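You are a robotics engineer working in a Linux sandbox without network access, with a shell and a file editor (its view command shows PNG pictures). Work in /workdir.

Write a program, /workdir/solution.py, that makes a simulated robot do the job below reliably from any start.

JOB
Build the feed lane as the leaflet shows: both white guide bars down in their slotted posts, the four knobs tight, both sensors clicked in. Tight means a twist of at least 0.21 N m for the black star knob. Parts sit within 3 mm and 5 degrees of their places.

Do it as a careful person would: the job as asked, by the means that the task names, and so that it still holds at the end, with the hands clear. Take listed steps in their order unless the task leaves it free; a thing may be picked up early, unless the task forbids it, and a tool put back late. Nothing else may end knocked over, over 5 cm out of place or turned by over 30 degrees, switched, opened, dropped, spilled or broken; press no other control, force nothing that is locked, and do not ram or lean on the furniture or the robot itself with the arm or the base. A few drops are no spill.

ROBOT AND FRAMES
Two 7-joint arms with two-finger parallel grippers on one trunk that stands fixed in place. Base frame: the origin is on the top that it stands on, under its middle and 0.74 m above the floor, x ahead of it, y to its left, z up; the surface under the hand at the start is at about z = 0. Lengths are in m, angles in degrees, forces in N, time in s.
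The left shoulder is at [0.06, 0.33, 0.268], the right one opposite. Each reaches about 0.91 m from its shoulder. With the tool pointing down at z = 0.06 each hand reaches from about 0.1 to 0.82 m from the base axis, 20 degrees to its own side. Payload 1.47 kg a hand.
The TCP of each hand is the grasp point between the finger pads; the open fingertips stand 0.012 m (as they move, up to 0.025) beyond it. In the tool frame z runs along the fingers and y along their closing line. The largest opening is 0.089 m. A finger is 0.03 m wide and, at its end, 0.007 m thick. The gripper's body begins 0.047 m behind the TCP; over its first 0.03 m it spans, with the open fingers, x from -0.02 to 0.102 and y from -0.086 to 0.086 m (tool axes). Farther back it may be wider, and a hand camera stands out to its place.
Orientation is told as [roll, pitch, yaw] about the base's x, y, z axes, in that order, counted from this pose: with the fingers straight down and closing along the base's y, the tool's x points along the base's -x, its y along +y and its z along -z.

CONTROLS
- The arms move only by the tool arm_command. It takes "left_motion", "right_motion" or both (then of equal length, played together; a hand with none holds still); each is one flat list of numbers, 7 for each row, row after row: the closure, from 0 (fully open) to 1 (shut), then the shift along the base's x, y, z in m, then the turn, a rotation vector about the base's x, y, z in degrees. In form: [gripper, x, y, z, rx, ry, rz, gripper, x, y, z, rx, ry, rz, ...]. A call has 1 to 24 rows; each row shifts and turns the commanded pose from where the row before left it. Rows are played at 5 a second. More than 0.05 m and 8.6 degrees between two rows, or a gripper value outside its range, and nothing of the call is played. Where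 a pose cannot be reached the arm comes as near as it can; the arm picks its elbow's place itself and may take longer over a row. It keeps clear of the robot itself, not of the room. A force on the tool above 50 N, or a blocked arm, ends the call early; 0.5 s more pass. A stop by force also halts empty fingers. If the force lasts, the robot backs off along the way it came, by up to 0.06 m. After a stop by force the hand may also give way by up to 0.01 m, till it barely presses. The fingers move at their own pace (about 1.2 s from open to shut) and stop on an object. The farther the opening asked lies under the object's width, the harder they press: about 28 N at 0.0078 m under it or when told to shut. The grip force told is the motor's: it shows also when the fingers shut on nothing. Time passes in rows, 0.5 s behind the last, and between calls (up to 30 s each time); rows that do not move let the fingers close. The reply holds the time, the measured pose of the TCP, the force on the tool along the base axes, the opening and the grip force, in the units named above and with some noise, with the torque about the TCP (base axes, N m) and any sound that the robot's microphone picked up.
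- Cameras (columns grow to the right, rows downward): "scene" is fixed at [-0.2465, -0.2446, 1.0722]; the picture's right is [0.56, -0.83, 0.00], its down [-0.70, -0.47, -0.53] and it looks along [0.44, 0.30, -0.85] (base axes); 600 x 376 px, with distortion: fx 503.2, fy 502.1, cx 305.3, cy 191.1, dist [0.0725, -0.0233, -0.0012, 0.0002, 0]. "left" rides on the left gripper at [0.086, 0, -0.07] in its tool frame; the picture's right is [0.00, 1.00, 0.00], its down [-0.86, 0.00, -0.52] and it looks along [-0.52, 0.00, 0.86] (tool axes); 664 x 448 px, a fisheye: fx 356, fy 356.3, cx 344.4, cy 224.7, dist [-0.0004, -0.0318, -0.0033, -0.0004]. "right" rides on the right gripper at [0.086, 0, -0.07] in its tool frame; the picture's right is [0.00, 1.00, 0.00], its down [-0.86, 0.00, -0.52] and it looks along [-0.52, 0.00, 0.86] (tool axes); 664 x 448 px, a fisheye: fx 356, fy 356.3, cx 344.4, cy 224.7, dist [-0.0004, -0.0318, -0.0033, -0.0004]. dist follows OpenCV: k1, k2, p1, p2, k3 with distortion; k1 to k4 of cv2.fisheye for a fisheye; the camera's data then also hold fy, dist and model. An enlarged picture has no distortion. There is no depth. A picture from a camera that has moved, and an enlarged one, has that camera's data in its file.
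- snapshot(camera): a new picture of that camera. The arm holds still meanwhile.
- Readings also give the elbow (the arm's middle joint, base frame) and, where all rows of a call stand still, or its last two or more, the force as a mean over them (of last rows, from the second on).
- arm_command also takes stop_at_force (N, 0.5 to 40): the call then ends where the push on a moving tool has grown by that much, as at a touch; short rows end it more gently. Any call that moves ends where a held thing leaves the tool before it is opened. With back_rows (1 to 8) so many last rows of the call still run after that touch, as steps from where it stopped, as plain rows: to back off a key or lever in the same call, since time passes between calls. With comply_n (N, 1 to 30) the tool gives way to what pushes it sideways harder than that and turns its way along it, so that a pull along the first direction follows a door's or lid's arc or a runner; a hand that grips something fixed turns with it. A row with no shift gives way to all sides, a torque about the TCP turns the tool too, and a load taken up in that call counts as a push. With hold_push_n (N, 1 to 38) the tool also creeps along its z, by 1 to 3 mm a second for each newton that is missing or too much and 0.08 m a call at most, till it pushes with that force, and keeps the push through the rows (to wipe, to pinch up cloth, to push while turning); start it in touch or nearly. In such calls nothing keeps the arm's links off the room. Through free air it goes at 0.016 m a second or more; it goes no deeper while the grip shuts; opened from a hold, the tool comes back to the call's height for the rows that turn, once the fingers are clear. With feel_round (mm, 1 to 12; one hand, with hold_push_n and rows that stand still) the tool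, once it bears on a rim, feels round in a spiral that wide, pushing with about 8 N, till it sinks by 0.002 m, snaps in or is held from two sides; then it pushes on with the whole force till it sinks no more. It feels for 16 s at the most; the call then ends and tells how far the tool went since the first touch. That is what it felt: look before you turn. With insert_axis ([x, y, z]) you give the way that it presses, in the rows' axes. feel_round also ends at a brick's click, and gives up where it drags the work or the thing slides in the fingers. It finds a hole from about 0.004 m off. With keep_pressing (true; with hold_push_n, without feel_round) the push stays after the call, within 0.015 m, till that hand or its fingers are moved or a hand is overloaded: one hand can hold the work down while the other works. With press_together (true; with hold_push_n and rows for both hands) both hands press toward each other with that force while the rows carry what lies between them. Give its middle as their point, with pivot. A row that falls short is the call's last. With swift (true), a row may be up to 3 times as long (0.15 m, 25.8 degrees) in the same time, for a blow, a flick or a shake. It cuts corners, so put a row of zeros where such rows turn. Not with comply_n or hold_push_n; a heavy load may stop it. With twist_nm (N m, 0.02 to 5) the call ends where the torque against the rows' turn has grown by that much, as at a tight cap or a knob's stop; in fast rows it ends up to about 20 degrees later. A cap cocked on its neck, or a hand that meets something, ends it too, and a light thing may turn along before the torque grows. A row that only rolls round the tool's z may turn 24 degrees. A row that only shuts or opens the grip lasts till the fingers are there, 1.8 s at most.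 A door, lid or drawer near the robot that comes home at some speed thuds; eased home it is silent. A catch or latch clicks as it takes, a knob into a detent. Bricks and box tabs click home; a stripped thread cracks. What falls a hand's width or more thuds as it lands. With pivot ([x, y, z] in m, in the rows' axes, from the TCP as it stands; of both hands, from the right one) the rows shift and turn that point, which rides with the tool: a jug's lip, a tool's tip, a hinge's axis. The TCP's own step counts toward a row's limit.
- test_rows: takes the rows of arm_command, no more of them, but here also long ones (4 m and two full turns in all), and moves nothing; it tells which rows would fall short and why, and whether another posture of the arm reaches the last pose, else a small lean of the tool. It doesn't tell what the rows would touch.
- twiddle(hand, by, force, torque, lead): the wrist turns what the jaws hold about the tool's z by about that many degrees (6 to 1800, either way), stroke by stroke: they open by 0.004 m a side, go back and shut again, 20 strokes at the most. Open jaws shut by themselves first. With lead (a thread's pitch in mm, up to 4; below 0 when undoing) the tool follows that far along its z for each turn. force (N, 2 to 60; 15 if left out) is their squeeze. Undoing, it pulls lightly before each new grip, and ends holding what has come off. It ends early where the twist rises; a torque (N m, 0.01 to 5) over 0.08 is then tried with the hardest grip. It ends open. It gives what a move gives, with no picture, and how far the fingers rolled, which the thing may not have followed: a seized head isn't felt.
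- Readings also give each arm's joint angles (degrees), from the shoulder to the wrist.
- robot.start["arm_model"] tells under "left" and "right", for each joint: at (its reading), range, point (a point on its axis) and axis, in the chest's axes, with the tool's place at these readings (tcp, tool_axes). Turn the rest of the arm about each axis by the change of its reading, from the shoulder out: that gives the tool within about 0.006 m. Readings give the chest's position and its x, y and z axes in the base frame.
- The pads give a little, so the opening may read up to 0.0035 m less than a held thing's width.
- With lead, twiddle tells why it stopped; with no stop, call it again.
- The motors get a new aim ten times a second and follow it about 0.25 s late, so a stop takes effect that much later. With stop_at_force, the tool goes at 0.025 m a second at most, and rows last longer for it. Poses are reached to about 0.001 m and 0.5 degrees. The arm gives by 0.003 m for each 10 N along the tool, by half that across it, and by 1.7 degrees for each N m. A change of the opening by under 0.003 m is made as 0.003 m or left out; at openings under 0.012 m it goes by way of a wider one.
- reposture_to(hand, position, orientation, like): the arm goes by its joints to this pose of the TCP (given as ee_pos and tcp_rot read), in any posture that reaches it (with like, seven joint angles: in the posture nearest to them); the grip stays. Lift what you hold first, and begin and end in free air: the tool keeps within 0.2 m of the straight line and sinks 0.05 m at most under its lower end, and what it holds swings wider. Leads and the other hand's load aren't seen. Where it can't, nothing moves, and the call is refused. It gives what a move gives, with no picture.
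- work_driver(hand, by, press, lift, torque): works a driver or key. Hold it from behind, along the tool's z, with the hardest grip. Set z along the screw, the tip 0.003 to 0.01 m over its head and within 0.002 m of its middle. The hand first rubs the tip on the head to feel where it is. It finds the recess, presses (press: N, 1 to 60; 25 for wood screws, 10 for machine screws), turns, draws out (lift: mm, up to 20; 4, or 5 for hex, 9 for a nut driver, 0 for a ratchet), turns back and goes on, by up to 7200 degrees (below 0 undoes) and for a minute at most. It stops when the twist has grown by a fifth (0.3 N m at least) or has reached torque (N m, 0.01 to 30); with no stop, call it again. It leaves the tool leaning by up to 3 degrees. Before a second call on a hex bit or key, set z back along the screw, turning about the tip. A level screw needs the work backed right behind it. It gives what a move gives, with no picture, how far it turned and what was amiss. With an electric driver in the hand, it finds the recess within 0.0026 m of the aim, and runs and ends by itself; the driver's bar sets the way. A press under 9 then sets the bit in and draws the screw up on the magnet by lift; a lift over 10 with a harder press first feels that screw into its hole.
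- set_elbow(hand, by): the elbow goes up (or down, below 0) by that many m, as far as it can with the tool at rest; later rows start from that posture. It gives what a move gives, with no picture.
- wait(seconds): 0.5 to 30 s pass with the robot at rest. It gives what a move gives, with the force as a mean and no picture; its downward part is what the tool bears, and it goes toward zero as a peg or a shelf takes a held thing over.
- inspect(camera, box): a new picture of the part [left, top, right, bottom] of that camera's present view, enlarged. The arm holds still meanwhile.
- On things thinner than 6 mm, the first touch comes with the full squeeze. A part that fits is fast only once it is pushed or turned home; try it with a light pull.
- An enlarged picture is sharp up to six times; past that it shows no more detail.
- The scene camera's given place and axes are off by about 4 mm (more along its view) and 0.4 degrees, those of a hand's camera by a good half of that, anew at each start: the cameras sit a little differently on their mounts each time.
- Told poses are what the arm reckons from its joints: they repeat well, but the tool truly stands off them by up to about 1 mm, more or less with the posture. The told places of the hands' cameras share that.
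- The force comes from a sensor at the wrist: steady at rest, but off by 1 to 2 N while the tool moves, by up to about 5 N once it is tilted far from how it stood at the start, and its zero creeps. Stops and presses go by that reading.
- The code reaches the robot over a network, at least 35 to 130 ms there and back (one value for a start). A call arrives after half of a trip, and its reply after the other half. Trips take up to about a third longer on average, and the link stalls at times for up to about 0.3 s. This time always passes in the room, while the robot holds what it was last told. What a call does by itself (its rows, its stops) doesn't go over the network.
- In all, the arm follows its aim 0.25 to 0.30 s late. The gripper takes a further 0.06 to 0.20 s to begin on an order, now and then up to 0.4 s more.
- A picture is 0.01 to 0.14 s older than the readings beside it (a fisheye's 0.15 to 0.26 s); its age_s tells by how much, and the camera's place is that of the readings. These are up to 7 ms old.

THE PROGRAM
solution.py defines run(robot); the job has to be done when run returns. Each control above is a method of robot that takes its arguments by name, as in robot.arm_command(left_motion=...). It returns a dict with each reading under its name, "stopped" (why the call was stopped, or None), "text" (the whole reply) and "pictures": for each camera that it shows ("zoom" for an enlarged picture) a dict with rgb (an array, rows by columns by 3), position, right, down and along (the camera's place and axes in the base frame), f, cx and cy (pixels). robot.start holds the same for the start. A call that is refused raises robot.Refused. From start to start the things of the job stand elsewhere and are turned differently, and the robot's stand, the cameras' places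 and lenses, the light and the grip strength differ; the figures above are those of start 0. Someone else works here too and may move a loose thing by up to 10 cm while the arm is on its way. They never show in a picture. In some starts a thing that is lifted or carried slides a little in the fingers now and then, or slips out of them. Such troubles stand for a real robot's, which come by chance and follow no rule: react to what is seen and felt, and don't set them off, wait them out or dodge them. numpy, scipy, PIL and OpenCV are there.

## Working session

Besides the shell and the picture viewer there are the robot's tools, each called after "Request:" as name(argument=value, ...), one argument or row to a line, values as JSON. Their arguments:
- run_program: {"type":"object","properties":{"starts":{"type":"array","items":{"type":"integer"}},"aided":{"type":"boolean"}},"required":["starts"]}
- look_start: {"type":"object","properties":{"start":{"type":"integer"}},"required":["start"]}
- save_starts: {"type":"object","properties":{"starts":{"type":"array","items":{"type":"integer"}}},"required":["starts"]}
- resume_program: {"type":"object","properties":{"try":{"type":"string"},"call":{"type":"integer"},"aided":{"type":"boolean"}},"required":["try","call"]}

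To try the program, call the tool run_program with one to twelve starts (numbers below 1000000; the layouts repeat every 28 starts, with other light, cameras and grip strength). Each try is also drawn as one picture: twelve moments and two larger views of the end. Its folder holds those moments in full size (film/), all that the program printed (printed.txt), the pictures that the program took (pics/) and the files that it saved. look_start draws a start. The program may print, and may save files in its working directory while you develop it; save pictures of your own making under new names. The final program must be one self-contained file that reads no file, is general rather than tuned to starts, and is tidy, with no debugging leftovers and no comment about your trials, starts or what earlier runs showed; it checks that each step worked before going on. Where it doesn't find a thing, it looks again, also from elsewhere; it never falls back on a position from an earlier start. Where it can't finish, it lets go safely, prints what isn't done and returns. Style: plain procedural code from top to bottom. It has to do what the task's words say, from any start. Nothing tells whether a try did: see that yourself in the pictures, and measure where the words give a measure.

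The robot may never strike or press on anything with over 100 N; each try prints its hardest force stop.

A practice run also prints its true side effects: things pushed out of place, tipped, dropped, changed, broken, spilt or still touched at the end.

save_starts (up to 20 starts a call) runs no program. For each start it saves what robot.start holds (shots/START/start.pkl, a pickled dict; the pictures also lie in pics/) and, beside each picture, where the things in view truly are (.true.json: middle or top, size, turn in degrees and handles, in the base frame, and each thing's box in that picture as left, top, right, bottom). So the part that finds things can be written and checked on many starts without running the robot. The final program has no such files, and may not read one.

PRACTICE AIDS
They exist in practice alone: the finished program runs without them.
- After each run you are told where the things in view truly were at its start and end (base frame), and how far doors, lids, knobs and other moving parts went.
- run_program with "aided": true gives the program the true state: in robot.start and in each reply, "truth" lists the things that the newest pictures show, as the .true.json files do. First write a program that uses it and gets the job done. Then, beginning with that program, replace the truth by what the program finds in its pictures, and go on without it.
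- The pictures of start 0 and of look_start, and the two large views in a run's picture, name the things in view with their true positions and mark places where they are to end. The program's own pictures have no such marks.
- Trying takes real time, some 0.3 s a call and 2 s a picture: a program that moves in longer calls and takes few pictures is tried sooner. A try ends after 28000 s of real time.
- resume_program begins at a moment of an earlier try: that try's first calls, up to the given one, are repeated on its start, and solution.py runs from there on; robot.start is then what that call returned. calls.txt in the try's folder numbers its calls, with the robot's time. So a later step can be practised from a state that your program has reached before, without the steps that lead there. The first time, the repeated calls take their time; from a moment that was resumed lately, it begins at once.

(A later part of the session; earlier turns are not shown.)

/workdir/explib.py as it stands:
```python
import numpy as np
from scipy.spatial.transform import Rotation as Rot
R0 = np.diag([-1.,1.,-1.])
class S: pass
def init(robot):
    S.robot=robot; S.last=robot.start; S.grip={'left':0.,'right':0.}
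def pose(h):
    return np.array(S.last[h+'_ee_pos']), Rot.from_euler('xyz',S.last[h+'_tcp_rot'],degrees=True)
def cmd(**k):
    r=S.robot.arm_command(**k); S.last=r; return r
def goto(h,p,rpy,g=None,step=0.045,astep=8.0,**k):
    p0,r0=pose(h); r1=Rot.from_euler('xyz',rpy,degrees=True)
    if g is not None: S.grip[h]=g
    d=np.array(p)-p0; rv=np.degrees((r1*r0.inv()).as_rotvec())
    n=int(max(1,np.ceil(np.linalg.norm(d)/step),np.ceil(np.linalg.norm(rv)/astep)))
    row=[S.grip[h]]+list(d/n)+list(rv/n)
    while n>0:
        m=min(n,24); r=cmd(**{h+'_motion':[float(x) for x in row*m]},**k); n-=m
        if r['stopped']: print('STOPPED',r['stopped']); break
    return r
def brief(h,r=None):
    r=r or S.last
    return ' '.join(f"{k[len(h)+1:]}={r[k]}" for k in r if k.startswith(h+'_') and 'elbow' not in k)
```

View /workdir/pics/leaf0.png

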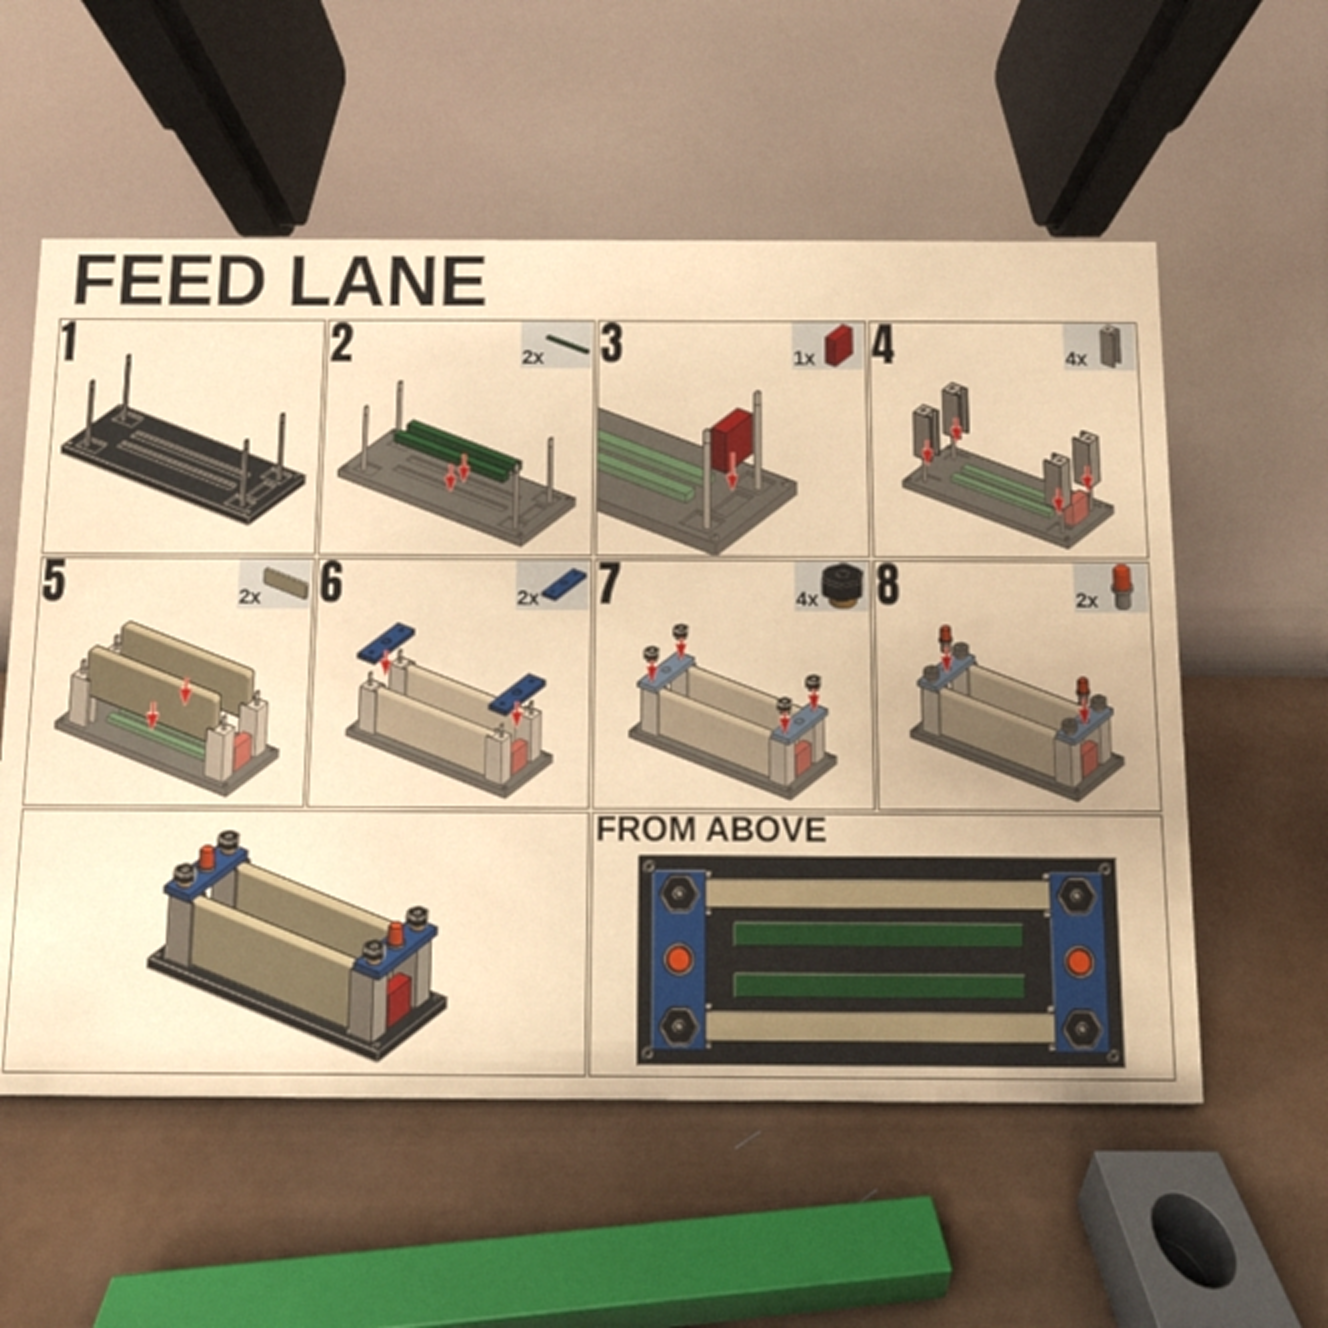

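View /workdir/pics/leaf1.png

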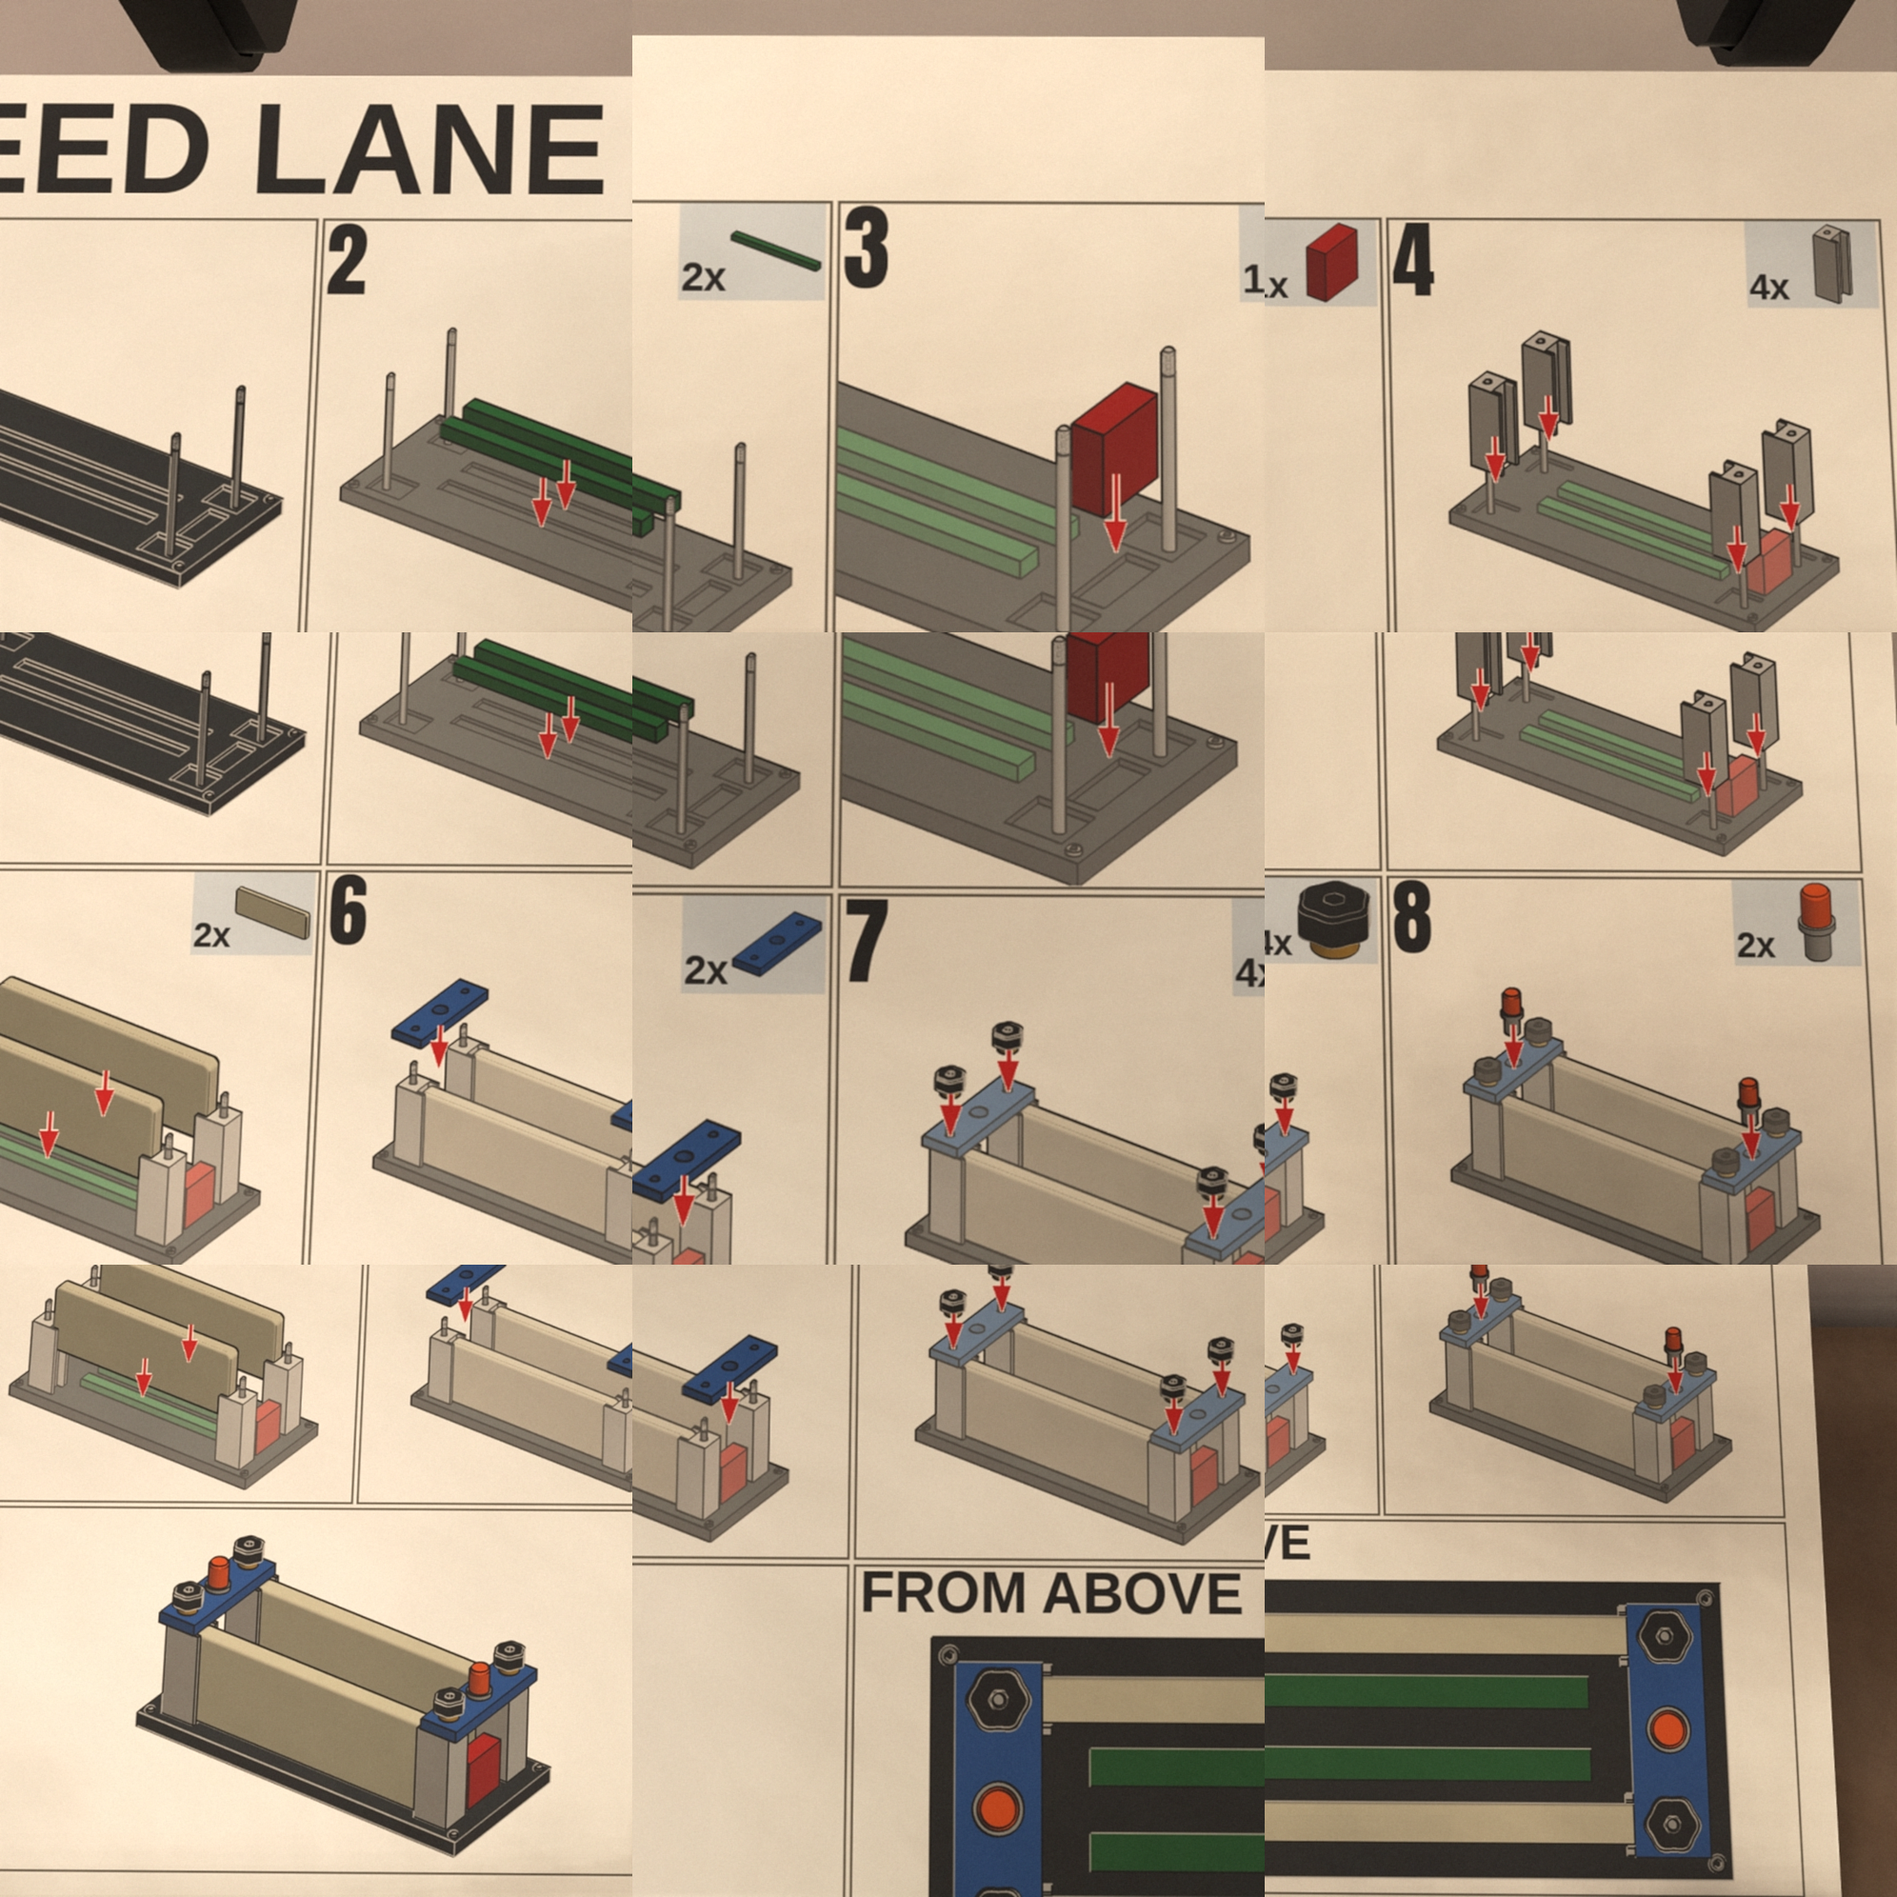

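```bash
cd /workdir; cat > truths.py <<'EOF'
import json, pickle, numpy as np
def things(s):
    out={}
    for c in ('scene','left','right'):
        try: d=json.load(open(f'/workdir/shots/{s}/pics/000_{c}.true.json'))
        except Exception: continue
        for t in d['things']:
            out[(t['name'],tuple(t['centre']))]=t
    return sorted(out.values(), key=lambda t:t['name'])
if __name__=='__main__':
    for s in range(14):
        d=pickle.load(open(f'/workdir/shots/{s}/start.pkl','rb'))
        print('---',s,'L',d['left_ee_pos'],d['left_tcp_rot'],'R',d['right_ee_pos'],d['right_tcp_rot'], 'sh', d['arm_model']['left']['point'][0], d['chest position'], 'f',d['pictures']['left']['f'],d['pictures']['right']['f'],d['pictures']['left']['rgb'].shape)
        cur=None; line=''
        for t in things(s):
            if t['name']!=cur:
                line+=f"\n  {t['name'].split()[-1]} {t['size'] if s<2 else ''}:"; cur=t['name']
            line+=f" ({t['centre'][0]:.2f},{t['centre'][1]:.2f},{t['centre'][2]:.3f},{t['yaw']:.0f}{'' if t['tilt']==0 else ',T'+str(t['tilt'])})"
        print(line[1:])
EOF
python3 truths.py
```

```text
--- 0 L [0.0678, 0.73, 0.3181] [-0.1, 0.1, 0.0] R [0.319, 0.0354, 0.3861] [0.0, -0.1, 0.0] sh [0.06, 0.33, 0.0] [0.0002, 0.0001, 0.2679] f 356.0 356.0 (448, 664, 3)
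  knob [0.032, 0.028, 0.024]: (0.01,0.47,0.012,2) (0.22,0.59,0.012,-120) (0.09,0.03,0.012,155)
  bridge [0.044, 0.14, 0.012]: (0.43,0.61,0.006,104) (0.49,-0.20,0.006,174)
  strip [0.24, 0.018, 0.016]: (0.37,0.18,0.008,-90) (0.42,0.21,0.008,-85)
  sensor [0.026, 0.026, 0.054]: (0.10,-0.12,0.013,-19,T91) (0.37,-0.18,0.013,-68,T91)
  block [0.022, 0.054, 0.055]: (0.29,0.52,0.028,156)
  post [0.04, 0.034, 0.105]: (0.11,0.49,0.052,-124) (0.40,0.53,0.052,-27) (0.26,-0.29,0.052,-108) (0.12,0.10,0.052,-118)
  bar [0.3, 0.022, 0.099]: (0.23,0.43,0.050,2) (0.27,-0.05,0.050,-8)
--- 1 L [0.3916, -0.0117, 0.3883] [0.0, 0.0, 0.0] R [0.1866, -0.7096, 0.3884] [0.0, 0.1, 0.2] sh [0.06, 0.33, 0.0] [-0.0001, -0.0001, 0.268] f 356.0 356.0 (448, 664, 3)
  knob [0.032, 0.028, 0.024]: (0.10,-0.03,0.012,-161) (0.19,0.21,0.012,-68) (0.17,-0.46,0.012,167)
  bridge [0.044, 0.14, 0.012]: (0.39,0.20,0.006,83) (0.51,-0.48,0.006,121)
  strip [0.24, 0.018, 0.016]: (0.40,-0.15,0.008,-96) (0.48,-0.06,0.008,-97)
  sensor [0.026, 0.026, 0.054]: (0.28,-0.59,0.013,108,T91) (0.47,-0.31,0.032,87)
  block [0.022, 0.054, 0.055]: (0.44,0.28,0.028,-83)
  post [0.04, 0.034, 0.105]: (0.12,0.23,0.052,-6) (0.49,0.34,0.052,127) (0.03,-0.45,0.052,-156) (0.30,-0.51,0.052,-23)
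  bar [0.3, 0.022, 0.099]: (0.37,0.13,0.050,8) (0.43,-0.39,0.050,0)
--- 2 L [0.4631, -0.0124, 0.3649] [0.0, 0.0, 0.1] R [0.0683, -0.7305, 0.3312] [0.0, 0.0, 0.0] sh [0.06, 0.33, 0.0] [-0.0, 0.0001, 0.2679] f 356.0 356.0 (448, 664, 3)
  knob : (0.34,0.32,0.012,-142) (0.44,0.11,0.012,149) (0.22,-0.57,0.012,23)
  bridge : (0.42,0.23,0.006,102) (0.37,-0.55,0.006,87)
  strip : (0.35,-0.14,0.008,-87) (0.40,-0.14,0.008,-92)
  sensor : (0.28,-0.41,0.013,174,T91) (0.36,-0.63,0.013,95,T91)
  block : (0.15,0.12,0.028,-128)
  post : (0.28,0.14,0.052,166) (0.51,0.09,0.052,-76) (0.13,-0.53,0.052,18) (0.50,-0.54,0.052,41)
  bar : (0.26,0.03,0.050,-6) (0.31,-0.46,0.050,0)
--- 3 L [0.3507, 0.1743, 0.3466] [0.0, 0.0, 0.0] R [0.3832, -0.081, 0.3278] [0.0, 0.0, 0.0] sh [0.06, 0.33, 0.0] [-0.0001, 0.0001, 0.268] f 356.0 356.0 (448, 664, 3)
  knob : (0.26,0.56,0.012,93) (0.21,0.70,0.012,-167) (0.20,-0.23,0.012,-121)
  bridge : (0.46,0.50,0.006,-110) (0.42,-0.12,0.006,-78)
  strip : (0.35,0.19,0.008,-97) (0.41,0.28,0.008,-86)
  sensor : (0.42,0.07,0.013,-12,T91) (0.33,-0.28,0.013,136,T91)
  block : (0.13,0.55,0.028,153)
  post : (0.08,0.16,0.052,-78) (0.28,0.50,0.052,-123) (0.21,-0.14,0.052,55) (0.08,-0.12,0.052,96)
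  bar : (0.23,0.42,0.050,-2) (0.40,-0.05,0.050,1)
--- 4 L [0.3168, -0.0504, 0.4] [0.0, -0.1, 0.0] R [0.0695, -0.7301, 0.372] [-0.1, 0.0, 0.2] sh [0.06, 0.33, 0.0] [-0.0001, -0.0001, 0.2681] f 356.0 356.0 (448, 664, 3)
  knob : (0.38,0.07,0.012,115) (0.38,0.20,0.012,-121) (0.22,-0.71,0.012,2)
  bridge : (0.14,-0.01,0.006,-25) (0.37,-0.61,0.006,-43)
  strip : (0.41,-0.19,0.008,-90) (0.45,-0.18,0.008,-89)
  sensor : (0.56,-0.69,0.013,-27,T91) (0.56,-0.54,0.013,-47,T91)
  block : (0.54,0.15,0.028,111)
  post : (0.14,0.22,0.052,-90) (0.51,0.21,0.052,-36) (0.08,-0.56,0.052,-174) (0.24,-0.62,0.052,-140)
  bar : (0.44,0.01,0.050,-2) (0.25,-0.48,0.050,2)
--- 5 L [0.3155, -0.0571, 0.3815] [0.0, 0.0, 0.1] R [0.4248, -0.4413, 0.4071] [0.1, 0.0, -0.1] sh [0.06, 0.33, 0.0] [0.0, -0.0001, 0.268] f 356.0 356.0 (448, 664, 3)
  knob : (0.39,0.22,0.012,109) (0.47,0.26,0.012,-96) (0.15,-0.22,0.012,-147)
  bridge : (0.28,0.36,0.006,116) (0.38,-0.55,0.006,39)
  strip : (0.41,-0.15,0.008,-92) (0.47,-0.14,0.008,-83)
  sensor : (0.23,-0.48,0.013,-66,T91) (0.38,-0.31,0.027,46)
  block : (0.12,-0.11,0.028,-106)
  post : (0.25,0.18,0.052,-25) (0.42,0.04,0.052,-176) (0.01,-0.22,0.052,-36) (0.45,-0.69,0.052,-112)
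  bar : (0.38,0.10,0.050,0) (0.38,-0.41,0.050,-1)
--- 6 L [0.4628, -0.0017, 0.355] [0.0, 0.0, 0.1] R [0.3365, -0.4892, 0.3546] [-0.1, 0.1, 0.2] sh [0.06, 0.33, 0.0] [-0.0001, -0.0001, 0.2678] f 356.0 356.0 (448, 664, 3)
  knob : (0.08,0.07,0.012,116) (0.42,0.27,0.012,54) (0.09,-0.67,0.012,177)
  bridge : (0.35,0.11,0.006,103) (0.14,-0.48,0.006,-11)
  strip : (0.39,-0.24,0.008,-91) (0.46,-0.24,0.008,-81)
  sensor : (0.34,-0.59,0.013,133,T91) (0.29,-0.68,0.013,-157,T91)
  block : (0.46,-0.06,0.028,48)
  post : (0.53,0.13,0.052,-47) (0.38,0.20,0.052,18) (0.42,-0.74,0.052,-133) (0.50,-0.60,0.052,105)
  bar : (0.37,0.02,0.050,3) (0.40,-0.52,0.050,-2)
--- 7 L [0.3165, -0.0466, 0.3896] [0.1, 0.1, 0.1] R [0.0688, -0.7301, 0.3886] [0.0, 0.0, 0.1] sh [0.06, 0.33, 0.0] [0.0001, -0.0, 0.2681] f 356.0 356.0 (448, 664, 3)
  knob : (0.23,0.17,0.012,36) (0.49,0.19,0.012,61) (0.44,-0.72,0.012,-104)
  bridge : (0.44,0.11,0.006,-99) (0.42,-0.64,0.006,91)
  strip : (0.39,-0.23,0.008,-91) (0.47,-0.26,0.008,-89)
  sensor : (0.04,-0.44,0.013,113,T91) (0.19,-0.41,0.013,-147,T96)
  block : (0.27,0.05,0.028,-18)
  post : (0.14,0.09,0.052,-34) (0.25,0.23,0.052,-4) (0.27,-0.65,0.052,-96) (0.57,-0.62,0.052,173)
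  bar : (0.33,-0.03,0.050,-8) (0.37,-0.54,0.050,-1)
--- 8 L [0.3837, -0.0766, 0.3162] [-0.1, 0.1, 0.0] R [0.1866, -0.7099, 0.3607] [0.0, 0.0, 0.0] sh [0.06, 0.33, 0.0] [0.0, 0.0, 0.2681] f 356.0 356.0 (448, 664, 3)
  knob : (0.53,0.11,0.012,-149) (0.14,-0.00,0.012,27) (0.19,-0.66,0.012,-139)
  bridge : (0.36,0.33,0.006,-74) (0.52,-0.53,0.006,-83)
  strip : (0.40,-0.17,0.008,-94) (0.46,-0.20,0.008,-85)
  sensor : (0.29,-0.52,0.013,-15,T91) (0.42,-0.72,0.013,-3,T91)
  block : (0.54,0.24,0.028,13)
  post : (0.37,0.17,0.052,142) (0.23,0.14,0.052,15) (0.31,-0.62,0.052,18) (0.64,-0.53,0.052,-23)
  bar : (0.37,0.05,0.050,-4) (0.36,-0.45,0.050,3)
--- 9 L [0.3618, 0.1484, 0.3261] [0.0, 0.0, 0.0] R [0.417, -0.2007, 0.3021] [-0.1, 0.0, 0.0] sh [0.06, 0.33, 0.0] [-0.0001, -0.0001, 0.2679] f 356.0 356.0 (448, 664, 3)
  knob : (0.44,0.43,0.012,-150) (0.25,0.35,0.012,164) (0.05,-0.16,0.012,123)
  bridge : (0.11,0.46,0.006,-110) (0.28,-0.42,0.006,-152)
  strip : (0.41,0.03,0.008,-84) (0.46,0.05,0.008,-88)
  sensor : (0.05,-0.23,0.013,166,T91) (0.28,-0.30,0.013,-130,T91)
  block : (0.16,0.28,0.028,160)
  post : (0.52,0.54,0.052,2) (0.28,0.51,0.052,2) (0.39,-0.31,0.052,-32) (0.52,-0.36,0.052,-41)
  bar : (0.38,0.29,0.050,0) (0.44,-0.22,0.050,-1)
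--- 10 L [0.3717, 0.1236, 0.3234] [0.1, 0.1, 0.0] R [0.3347, -0.2036, 0.3809] [0.0, 0.0, 0.0] sh [0.06, 0.33, 0.0] [-0.0001, 0.0001, 0.268] f 356.0 356.0 (448, 664, 3)
  knob : (0.22,0.51,0.012,16) (0.09,0.19,0.012,84) (0.31,-0.39,0.012,-35)
  bridge : (0.37,0.41,0.006,-67) (0.51,-0.34,0.006,108)
  strip : (0.40,0.12,0.008,-94) (0.48,0.04,0.008,-92)
  sensor : (0.23,-0.38,0.013,-128,T91) (0.08,-0.18,0.013,30,T91)
  block : (0.61,0.40,0.028,87)
  post : (0.38,0.53,0.052,-125) (0.23,0.41,0.052,94) (0.16,-0.10,0.052,-110) (0.32,-0.46,0.052,108)
  bar : (0.34,0.31,0.050,0) (0.35,-0.23,0.050,3)
--- 11 L [0.3188, -0.0274, 0.3728] [0.1, 0.0, 0.0] R [0.3251, -0.4226, 0.4013] [0.0, 0.0, 0.1] sh [0.06, 0.33, 0.0] [0.0002, -0.0001, 0.2679] f 356.0 356.0 (448, 664, 3)
  knob : (0.35,0.37,0.012,-150) (0.48,0.18,0.012,-5) (0.56,-0.45,0.012,113)
  bridge : (0.43,0.33,0.006,4) (0.43,-0.65,0.006,-96)
  strip : (0.40,-0.13,0.008,-95) (0.47,-0.16,0.008,-80)
  sensor : (0.27,-0.46,0.013,-28,T91) (0.47,-0.32,0.032,96)
  block : (0.54,0.11,0.028,175)
  post : (0.07,0.17,0.052,-15) (0.33,0.18,0.052,75) (0.10,-0.51,0.052,44) (0.19,-0.51,0.052,-67)
  bar : (0.26,0.09,0.050,12) (0.31,-0.39,0.050,1)
--- 12 L [0.3888, -0.0448, 0.3031] [-0.1, 0.0, 0.0] R [0.4708, -0.4696, 0.3356] [0.0, -0.1, 0.1] sh [0.06, 0.33, 0.0] [0.0, -0.0, 0.268] f 356.0 356.0 (448, 664, 3)
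  knob : (0.41,0.36,0.012,-29) (0.29,0.35,0.012,50) (0.18,-0.25,0.012,-94)
  bridge : (0.57,0.30,0.006,-4) (0.43,-0.38,0.006,-89)
  strip : (0.39,0.02,0.008,-91) (0.45,-0.05,0.008,-82)
  sensor : (0.41,-0.55,0.013,-47,T91) (0.28,-0.43,0.013,175,T91)
  block : (0.15,0.01,0.028,-95)
  post : (0.08,0.10,0.052,-166) (0.04,0.20,0.052,-50) (0.14,-0.09,0.052,-35) (0.06,-0.15,0.052,135)
  bar : (0.33,0.26,0.050,-16) (0.42,-0.31,0.050,-6)
--- 13 L [0.3888, -0.049, 0.3231] [0.0, 0.0, 0.0] R [0.1861, -0.7105, 0.3744] [-0.1, 0.0, 0.1] sh [0.06, 0.33, 0.0] [0.0, -0.0001, 0.268] f 356.0 356.0 (448, 664, 3)
  knob : (0.48,0.23,0.012,33) (0.22,0.20,0.012,107) (0.35,-0.45,0.012,44)
  bridge : (0.08,0.13,0.006,128) (0.44,-0.56,0.006,7)
  strip : (0.40,-0.11,0.008,-96) (0.46,-0.16,0.008,87)
  sensor : (0.17,-0.32,0.013,136,T96) (0.37,-0.55,0.013,82,T91)
  block : (0.54,0.15,0.028,119)
  post : (0.28,0.28,0.052,118) (0.17,-0.01,0.052,12) (0.25,-0.48,0.052,53) (0.17,-0.15,0.052,-104)
  bar : (0.31,0.08,0.050,-4) (0.28,-0.40,0.050,3)
```

```bash
cd /workdir; cat >> explib.py <<'EOF'
def proj(pic,P):
    P=np.atleast_2d(P)-pic['position']
    x,y,z=P@pic['right'],P@pic['down'],P@pic['along']
    if pic.get('model')=='fisheye':
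        r=np.hypot(x,y)+1e-12; t=np.arctan2(r,z); k=pic['dist']
        s=t*(1+k[0]*t**2+k[1]*t**4+k[2]*t**6+k[3]*t**8)/r
        return np.stack([pic['cx']+pic['f']*x*s,pic['cy']+pic['fy']*y*s],-1)
    return np.stack([pic['cx']+pic['f']*x/z,pic['cy']+pic['f']*y/z],-1)
def snap(h):
    r=S.robot.snapshot(camera=h); S.pic=r['pictures'][h]; return S.pic
def zoom_at(h,P,half,pic=None):
    u,v=proj(pic or S.pic,P)[0]
    b=[int(max(0,u-half)),int(max(0,v-half)),int(min(664,u+half)),int(min(448,v+half))]
    r=S.robot.inspect(camera=h,box=b); print('zoom',b,r['text']); return r['pictures']['zoom']
EOF
cat > e2.py <<'EOF'
def run(robot):
    init(robot)
    r=goto('right',[0.17,0.19,0.28],[0,25,0]); print(brief('right'))
    snap('right')
    zoom_at('right',[0.235,0.19,0.015],224)
    for y in (0.03,0.19,0.35): zoom_at('right',[0.235,y,0.015],90)
    r=goto('right',[0.30,0.06,0.20],[0,0,0]); print(brief('right'))
    snap('right')
    zoom_at('right',[0.235,0.03,0.015],140)
    zoom_at('right',[0.40,0.03,0.015],90)
    zoom_at('right',[0.285,0.03,0.13],60)
    r=goto('right',[0.28,-0.15,0.22],[0,0,0]); print(brief('right'))
    r=goto('right',[0.28,-0.15,0.16],[0,0,0]); print(brief('right'))
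    snap('right')
    zoom_at('right',[0.264,-0.121,0.012],56)
    zoom_at('right',[0.37,-0.177,0.013],56)
    zoom_at('right',[0.264,-0.287,0.06],100)
    zoom_at('right',[0.494,-0.204,0.006],80)
    zoom_at('right',[0.40,-0.07,0.06],100)
    r=goto('right',[0.33,-0.287,0.17],[0,0,0]); print(brief('right'))
    snap('right')
    zoom_at('right',[0.264,-0.287,0.1],70)
    r=goto('right',[0.33,-0.287,0.3],[0,0,0],g=0); print(brief('right'))
    for g in (0,0.25,0.5,0.75,1.0):
        r=cmd(right_motion=[g,0,0,0,0,0,0]); print(g,brief('right'))
        snap('right')
EOF
cat explib.py e2.py > solution.py
```

```text
(no output)
```

Request:
run_program(
  starts=[0],
  aided=true,
)

```text
start 0: the program ran to its end; ended at 17 s after 33 calls; force stops 0; side effects: none; picture: runs/005_start0/film.png
truly, at the start (base frame, m): green slide strip middle [0.367, 0.18, 0.008], turned -90.0 degrees; white guide bar middle [0.233, 0.433, 0.05], turned 2.0 degrees; blue bridge middle [0.428, 0.612, 0.006], turned 104.0 degrees; green slide strip middle [0.417, 0.207, 0.008], turned -85.0 degrees; white guide bar middle [0.269, -0.054, 0.05], turned -8.0 degrees; blue bridge middle [0.494, -0.204, 0.006], turned 174.0 degrees; slotted post middle [0.112, 0.492, 0.052], turned -124.0 degrees; slotted post middle [0.395, 0.532, 0.052], turned -27.0 degrees; slotted post middle [0.264, -0.287, 0.052], turned -108.0 degrees; slotted post middle [0.123, 0.104, 0.052], turned -118.0 degrees; red stop block middle [0.293, 0.515, 0.028], turned 156.0 degrees; orange sensor middle [0.098, -0.124, 0.013], turned -19.0 degrees; orange sensor middle [0.37, -0.177, 0.013], turned -68.0 degrees; black star knob middle [0.015, 0.475, 0.012], turned 2.0 degrees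; black star knob middle [0.216, 0.593, 0.012], turned -120.0 degrees; black star knob middle [0.093, 0.027, 0.012], turned 155.0 degrees
truly, at the end (base frame, m): green slide strip middle [0.367, 0.18, 0.008], turned -90.0 degrees; white guide bar middle [0.233, 0.433, 0.05], turned 2.0 degrees; blue bridge middle [0.428, 0.612, 0.006], turned 104.0 degrees; green slide strip middle [0.417, 0.207, 0.008], turned -85.0 degrees; white guide bar middle [0.269, -0.054, 0.05], turned -8.0 degrees; blue bridge middle [0.494, -0.204, 0.006], turned 174.0 degrees; slotted post middle [0.112, 0.492, 0.052], turned -124.0 degrees; slotted post middle [0.395, 0.532, 0.052], turned -27.0 degrees; slotted post middle [0.264, -0.287, 0.052], turned -108.0 degrees; slotted post middle [0.123, 0.104, 0.052], turned -118.0 degrees; red stop block middle [0.293, 0.515, 0.028], turned 156.0 degrees; orange sensor middle [0.098, -0.124, 0.013], turned -19.0 degrees; orange sensor middle [0.37, -0.177, 0.013], turned -68.0 degrees; black star knob middle [0.015, 0.475, 0.012], turned 2.0 degrees; black star knob middle [0.216, 0.593, 0.012], turned -120.0 degrees; black star knob middle [0.093, 0.027, 0.012], turned 155.0 degrees
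-0.1177, 0.189] tcp_rot=[-0.6, 0.7, 0.6] wrist_force=[0.1, 0.3, -0.2] torque=[-0.04, 0.02, 0.0] finger_gap=0.0888 finger_force=0.0 joint angles=[40.1, -29.2, 3.3, 150.6, 1.9, 59.5, -138.6]
zoom [285, 72, 397, 184] 5.37 times; it has an f, cx and cy of its own
zoom [219, 195, 331, 307] 5.52 times; it has an f, cx and cy of its own
zoom [5, 59, 205, 259] 0.81 times; it has an f, cx and cy of its own
zoom [184, 259, 344, 419] 3.27 times; it has an f, cx and cy of its own
zoom [303, 217, 503, 417] 2.74 times; it has an f, cx and cy of its own
STOPPED stopped in row 2 (right hand): the arm was blocked (forearm on something outside); the commanded pose is now the measured one
ee_pos=[0.2827, -0.1212, 0.1875] tcp_rot=[-1.1, 1.0, 1.0] wrist_force=[0.1, 0.0, 0.1] torque=[0.01, 0.02, 0.0] finger_gap=0.0888 finger_force=0.0 joint angles=[39.9, -29.2, 3.1, 150.7, 1.6, 60.0, -139.2]
zoom [6, 111, 146, 251] 1.83 times; it has an f, cx and cy of its own
STOPPED stopped in row 2 (right hand): the arm was blocked (forearm on something outside); the commanded pose is now the measured one
ee_pos=[0.2825, -0.1235, 0.1877] tcp_rot=[-1.5, 1.2, 1.4] wrist_force=[0.1, 0.1, 0.0] torque=[-0.01, 0.02, -0.01] finger_gap=0.0888 finger_force=0.1 joint angles=[39.9, -29.2, 3.0, 150.6, 1.3, 60.5, -139.6]
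0 ee_pos=[0.2826, -0.1235, 0.1877] tcp_rot=[-1.5, 1.2, 1.4] wrist_force=[0.2, 0.0, 0.1] mean force=[0.16, 0.05, 0.02] torque=[0.0, 0.04, -0.01] finger_gap=0.0888 finger_force=0.1 joint angles=[39.9, -29.1, 3.0, 150.6, 1.3, 60.5, -139.6]
0.25 ee_pos=[0.2826, -0.1235, 0.1876] tcp_rot=[-1.5, 1.2, 1.4] wrist_force=[0.2, 0.0, -0.1] mean force=[0.15, 0.03, 0.02] torque=[-0.01, 0.03, -0.02] finger_gap=0.0668 finger_force=0.1 joint angles=[39.9, -29.1, 3.0, 150.6, 1.3, 60.5, -139.6]
0.5 ee_pos=[0.2825, -0.1234, 0.1876] tcp_rot=[-1.5, 1.2, 1.4] wrist_force=[0.2, 0.1, 0.0] mean force=[0.16, 0.05, 0.02] torque=[-0.01, 0.03, -0.01] finger_gap=0.0447 finger_force=0.0 joint angles=[39.9, -29.1, 3.0, 150.6, 1.3, 60.5, -139.6]
0.75 ee_pos=[0.2824, -0.1232, 0.1881] tcp_rot=[-1.6, 1.2, 1.5] wrist_force=[-0.1, -0.1, 0.2] mean force=[0.02, -0.04, 0.12] torque=[0.01, -0.01, -0.01] finger_gap=0.0221 finger_force=0.0 joint angles=[39.9, -29.2, 3.0, 150.5, 1.3, 60.6, -139.6]
1.0 ee_pos=[0.2824, -0.1231, 0.1882] tcp_rot=[-1.6, 1.2, 1.5] wrist_force=[0.0, -0.1, 0.2] mean force=[-0.02, -0.08, 0.16] torque=[0.01, 0.0, -0.01] finger_gap=0.0 finger_force=23.0 joint angles=[39.9, -29.2, 3.0, 150.5, 1.3, 60.6, -139.6]
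```

```bash
cd /workdir; cat runs/005_start0/printed.txt | cut -c1-250 | head -20; ls runs/005_start0/pics | grep png | tr '\n' ' '
```

```text
ee_pos=[0.1707, 0.19, 0.2802] tcp_rot=[-0.1, 24.7, -0.1] wrist_force=[0.3, 0.0, -0.1] torque=[0.0, 0.05, 0.0] finger_gap=0.0888 finger_force=0.0 joint angles=[56.1, 17.6, 14.3, 88.1, 18.9, 84.0, -113.4]
zoom [120, 67, 568, 448] 1.02 times; it has an f, cx and cy of its own
zoom [112, 197, 292, 377] 2.67 times; it has an f, cx and cy of its own
zoom [254, 201, 434, 381] 3.36 times; it has an f, cx and cy of its own
zoom [396, 198, 576, 378] 2.68 times; it has an f, cx and cy of its own
ee_pos=[0.2995, 0.0602, 0.2002] tcp_rot=[-0.1, 0.3, 0.0] wrist_force=[-0.2, 0.0, -0.3] torque=[-0.01, -0.02, -0.01] finger_gap=0.0888 finger_force=0.1 joint angles=[49.7, -0.4, 8.7, 122.1, 0.4, 58.5, -121.9]
zoom [160, 0, 440, 203] 1.83 times; it has an f, cx and cy of its own
zoom [219, 167, 399, 347] 3.42 times; it has an f, cx and cy of its own
zoom [215, 140, 335, 260] 5.15 times; it has an f, cx and cy of its own
STOPPED stopped in row 5 (right hand): the arm was blocked (forearm on something outside); the commanded pose is now the measured one
ee_pos=[0.2845, -0.0938, 0.2124] tcp_rot=[-0.2, 0.4, 0.6] wrist_force=[0.0, -0.1, -0.3] torque=[0.02, 0.0, -0.01] finger_gap=0.0888 finger_force=0.1 joint angles=[40.8, -27.3, 5.0, 145.3, 2.8, 62.3, -136.5]
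STOPPED stopped in row 2 (right hand): the arm was blocked (forearm on something outside); the commanded pose is now the measured one
ee_pos=[0.2825, -0.1177, 0.189] tcp_rot=[-0.6, 0.7, 0.6] wrist_force=[0.1, 0.3, -0.2] torque=[-0.04, 0.02, 0.0] finger_gap=0.0888 finger_force=0.0 joint angles=[40.1, -29.2, 3.3, 150.6, 1.9, 59.5, -138.6]
zoom [285, 72, 397, 184] 5.37 times; it has an f, cx and cy of its own
zoom [219, 195, 331, 307] 5.52 times; it has an f, cx and cy of its own
zoom [5, 59, 205, 259] 0.81 times; it has an f, cx and cy of its own
zoom [184, 259, 344, 419] 3.27 times; it has an f, cx and cy of its own
zoom [303, 217, 503, 417] 2.74 times; it has an f, cx and cy of its own
STOPPED stopped in row 2 (right hand): the arm was blocked (forearm on something outside); the commanded pose is now the measured one
ee_pos=[0.2827, -0.1212, 0.1875] tcp_rot=[-1.1, 1.0, 1.0] wrist_force=[0.1, 0.0, 0.1] torque=[0.01, 0.02, 0.0] finger_gap=0.0888 finger_force=0.0 joint angles=[39.9, -29.2, 3.1, 150.7, 1.6, 60.0, -139.2]
000_left.png 000_right.png 000_scene.png 002_right.png 003_zoom.png 004_zoom.png 005_zoom.png 006_zoom.png 009_right.png 010_zoom.png 011_zoom.png 012_zoom.png 015_right.png 016_zoom.png 017_zoom.png 018_zoom.png 019_zoom.png 020_zoom.png 022_right.png 023_zoom.png 027_right.png 029_right.png 031_right.png 034_right.png 036_right.png 
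```

View /workdir/runs/005_start0/film.png

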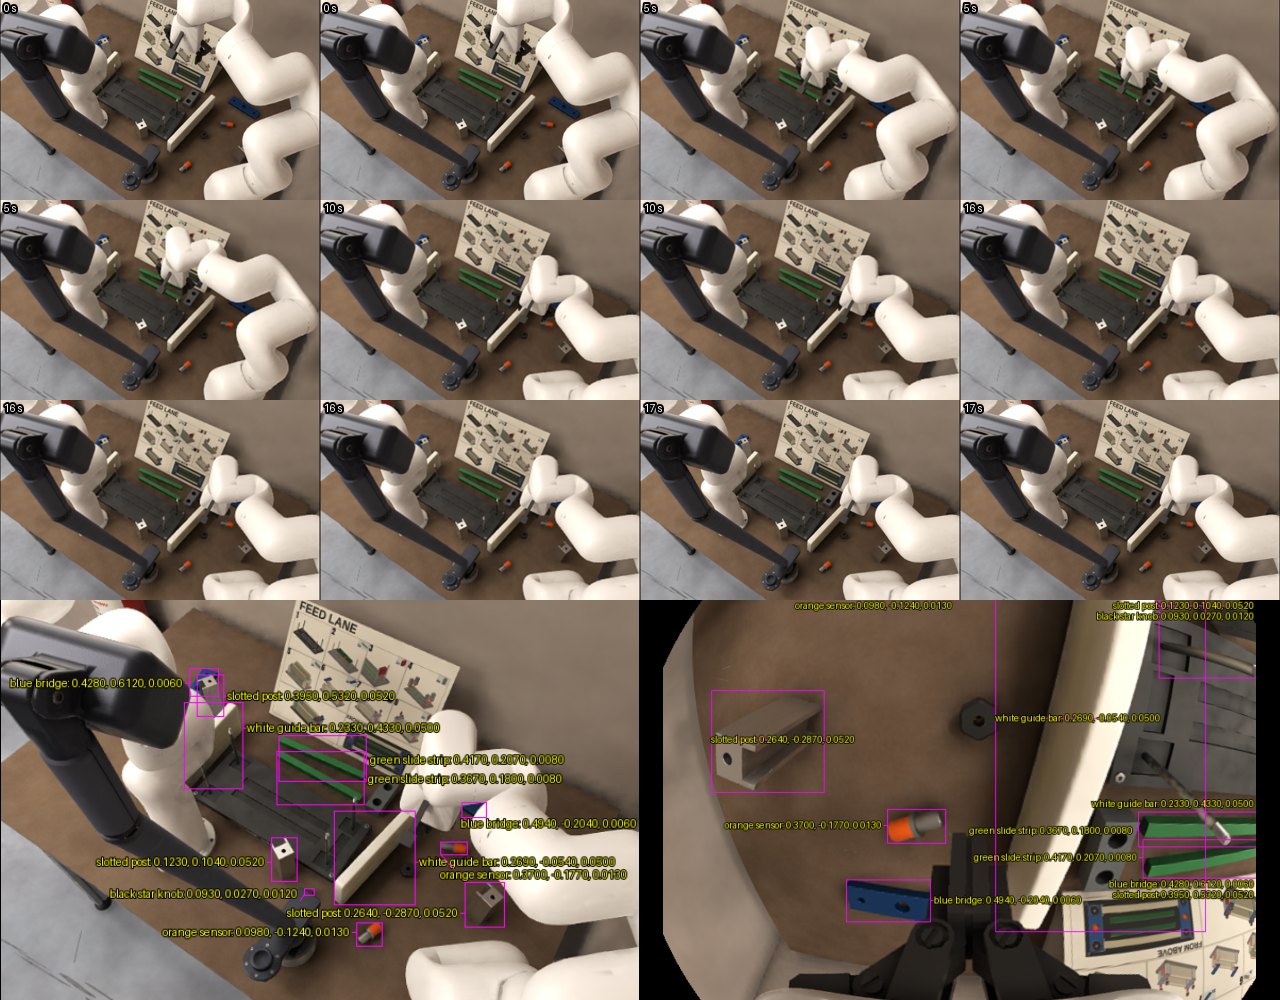

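```bash
cd /workdir; cat > mont.py <<'EOF'
import sys, cv2, numpy as np
def mont(files,out,cols=3,size=None,label=True):
    ims=[]
    for f in files:
        im=cv2.imread(f) if isinstance(f,str) else f
        if size: 
            s=size/max(im.shape[:2]); im=cv2.resize(im,None,fx=s,fy=s,interpolation=cv2.INTER_AREA if s<1 else cv2.INTER_CUBIC)
        if label and isinstance(f,str): cv2.putText(im,'/'.join(f.split('/')[-3::2])[:-4],(4,14),0,0.45,(0,255,255),1)
        ims.append(im)
    H=max(i.shape[0] for i in ims); W=max(i.shape[1] for i in ims)
    rows=(len(ims)+cols-1)//cols
    M=np.zeros((rows*H,cols*W,3),np.uint8)
    for k,im in enumerate(ims): M[k//cols*H:k//cols*H+im.shape[0],k%cols*W:k%cols*W+im.shape[1]]=im
    cv2.imwrite(out,M)
if __name__=='__main__':
    mont(sys.argv[4:],sys.argv[1],int(sys.argv[2]),int(sys.argv[3]) or None)
EOF
d=runs/005_start0/pics; python3 mont.py pics/m.png 3 0 $d/002_right.png $d/003_zoom.png $d/004_zoom.png $d/005_zoom.png $d/006_zoom.png $d/010_zoom.png;  python3 mont.py pics/m2.png 3 0 $d/011_zoom.png $d/012_zoom.png $d/016_zoom.png $d/017_zoom.png $d/019_zoom.png $d/020_zoom.png
```

```text
(no output)
```

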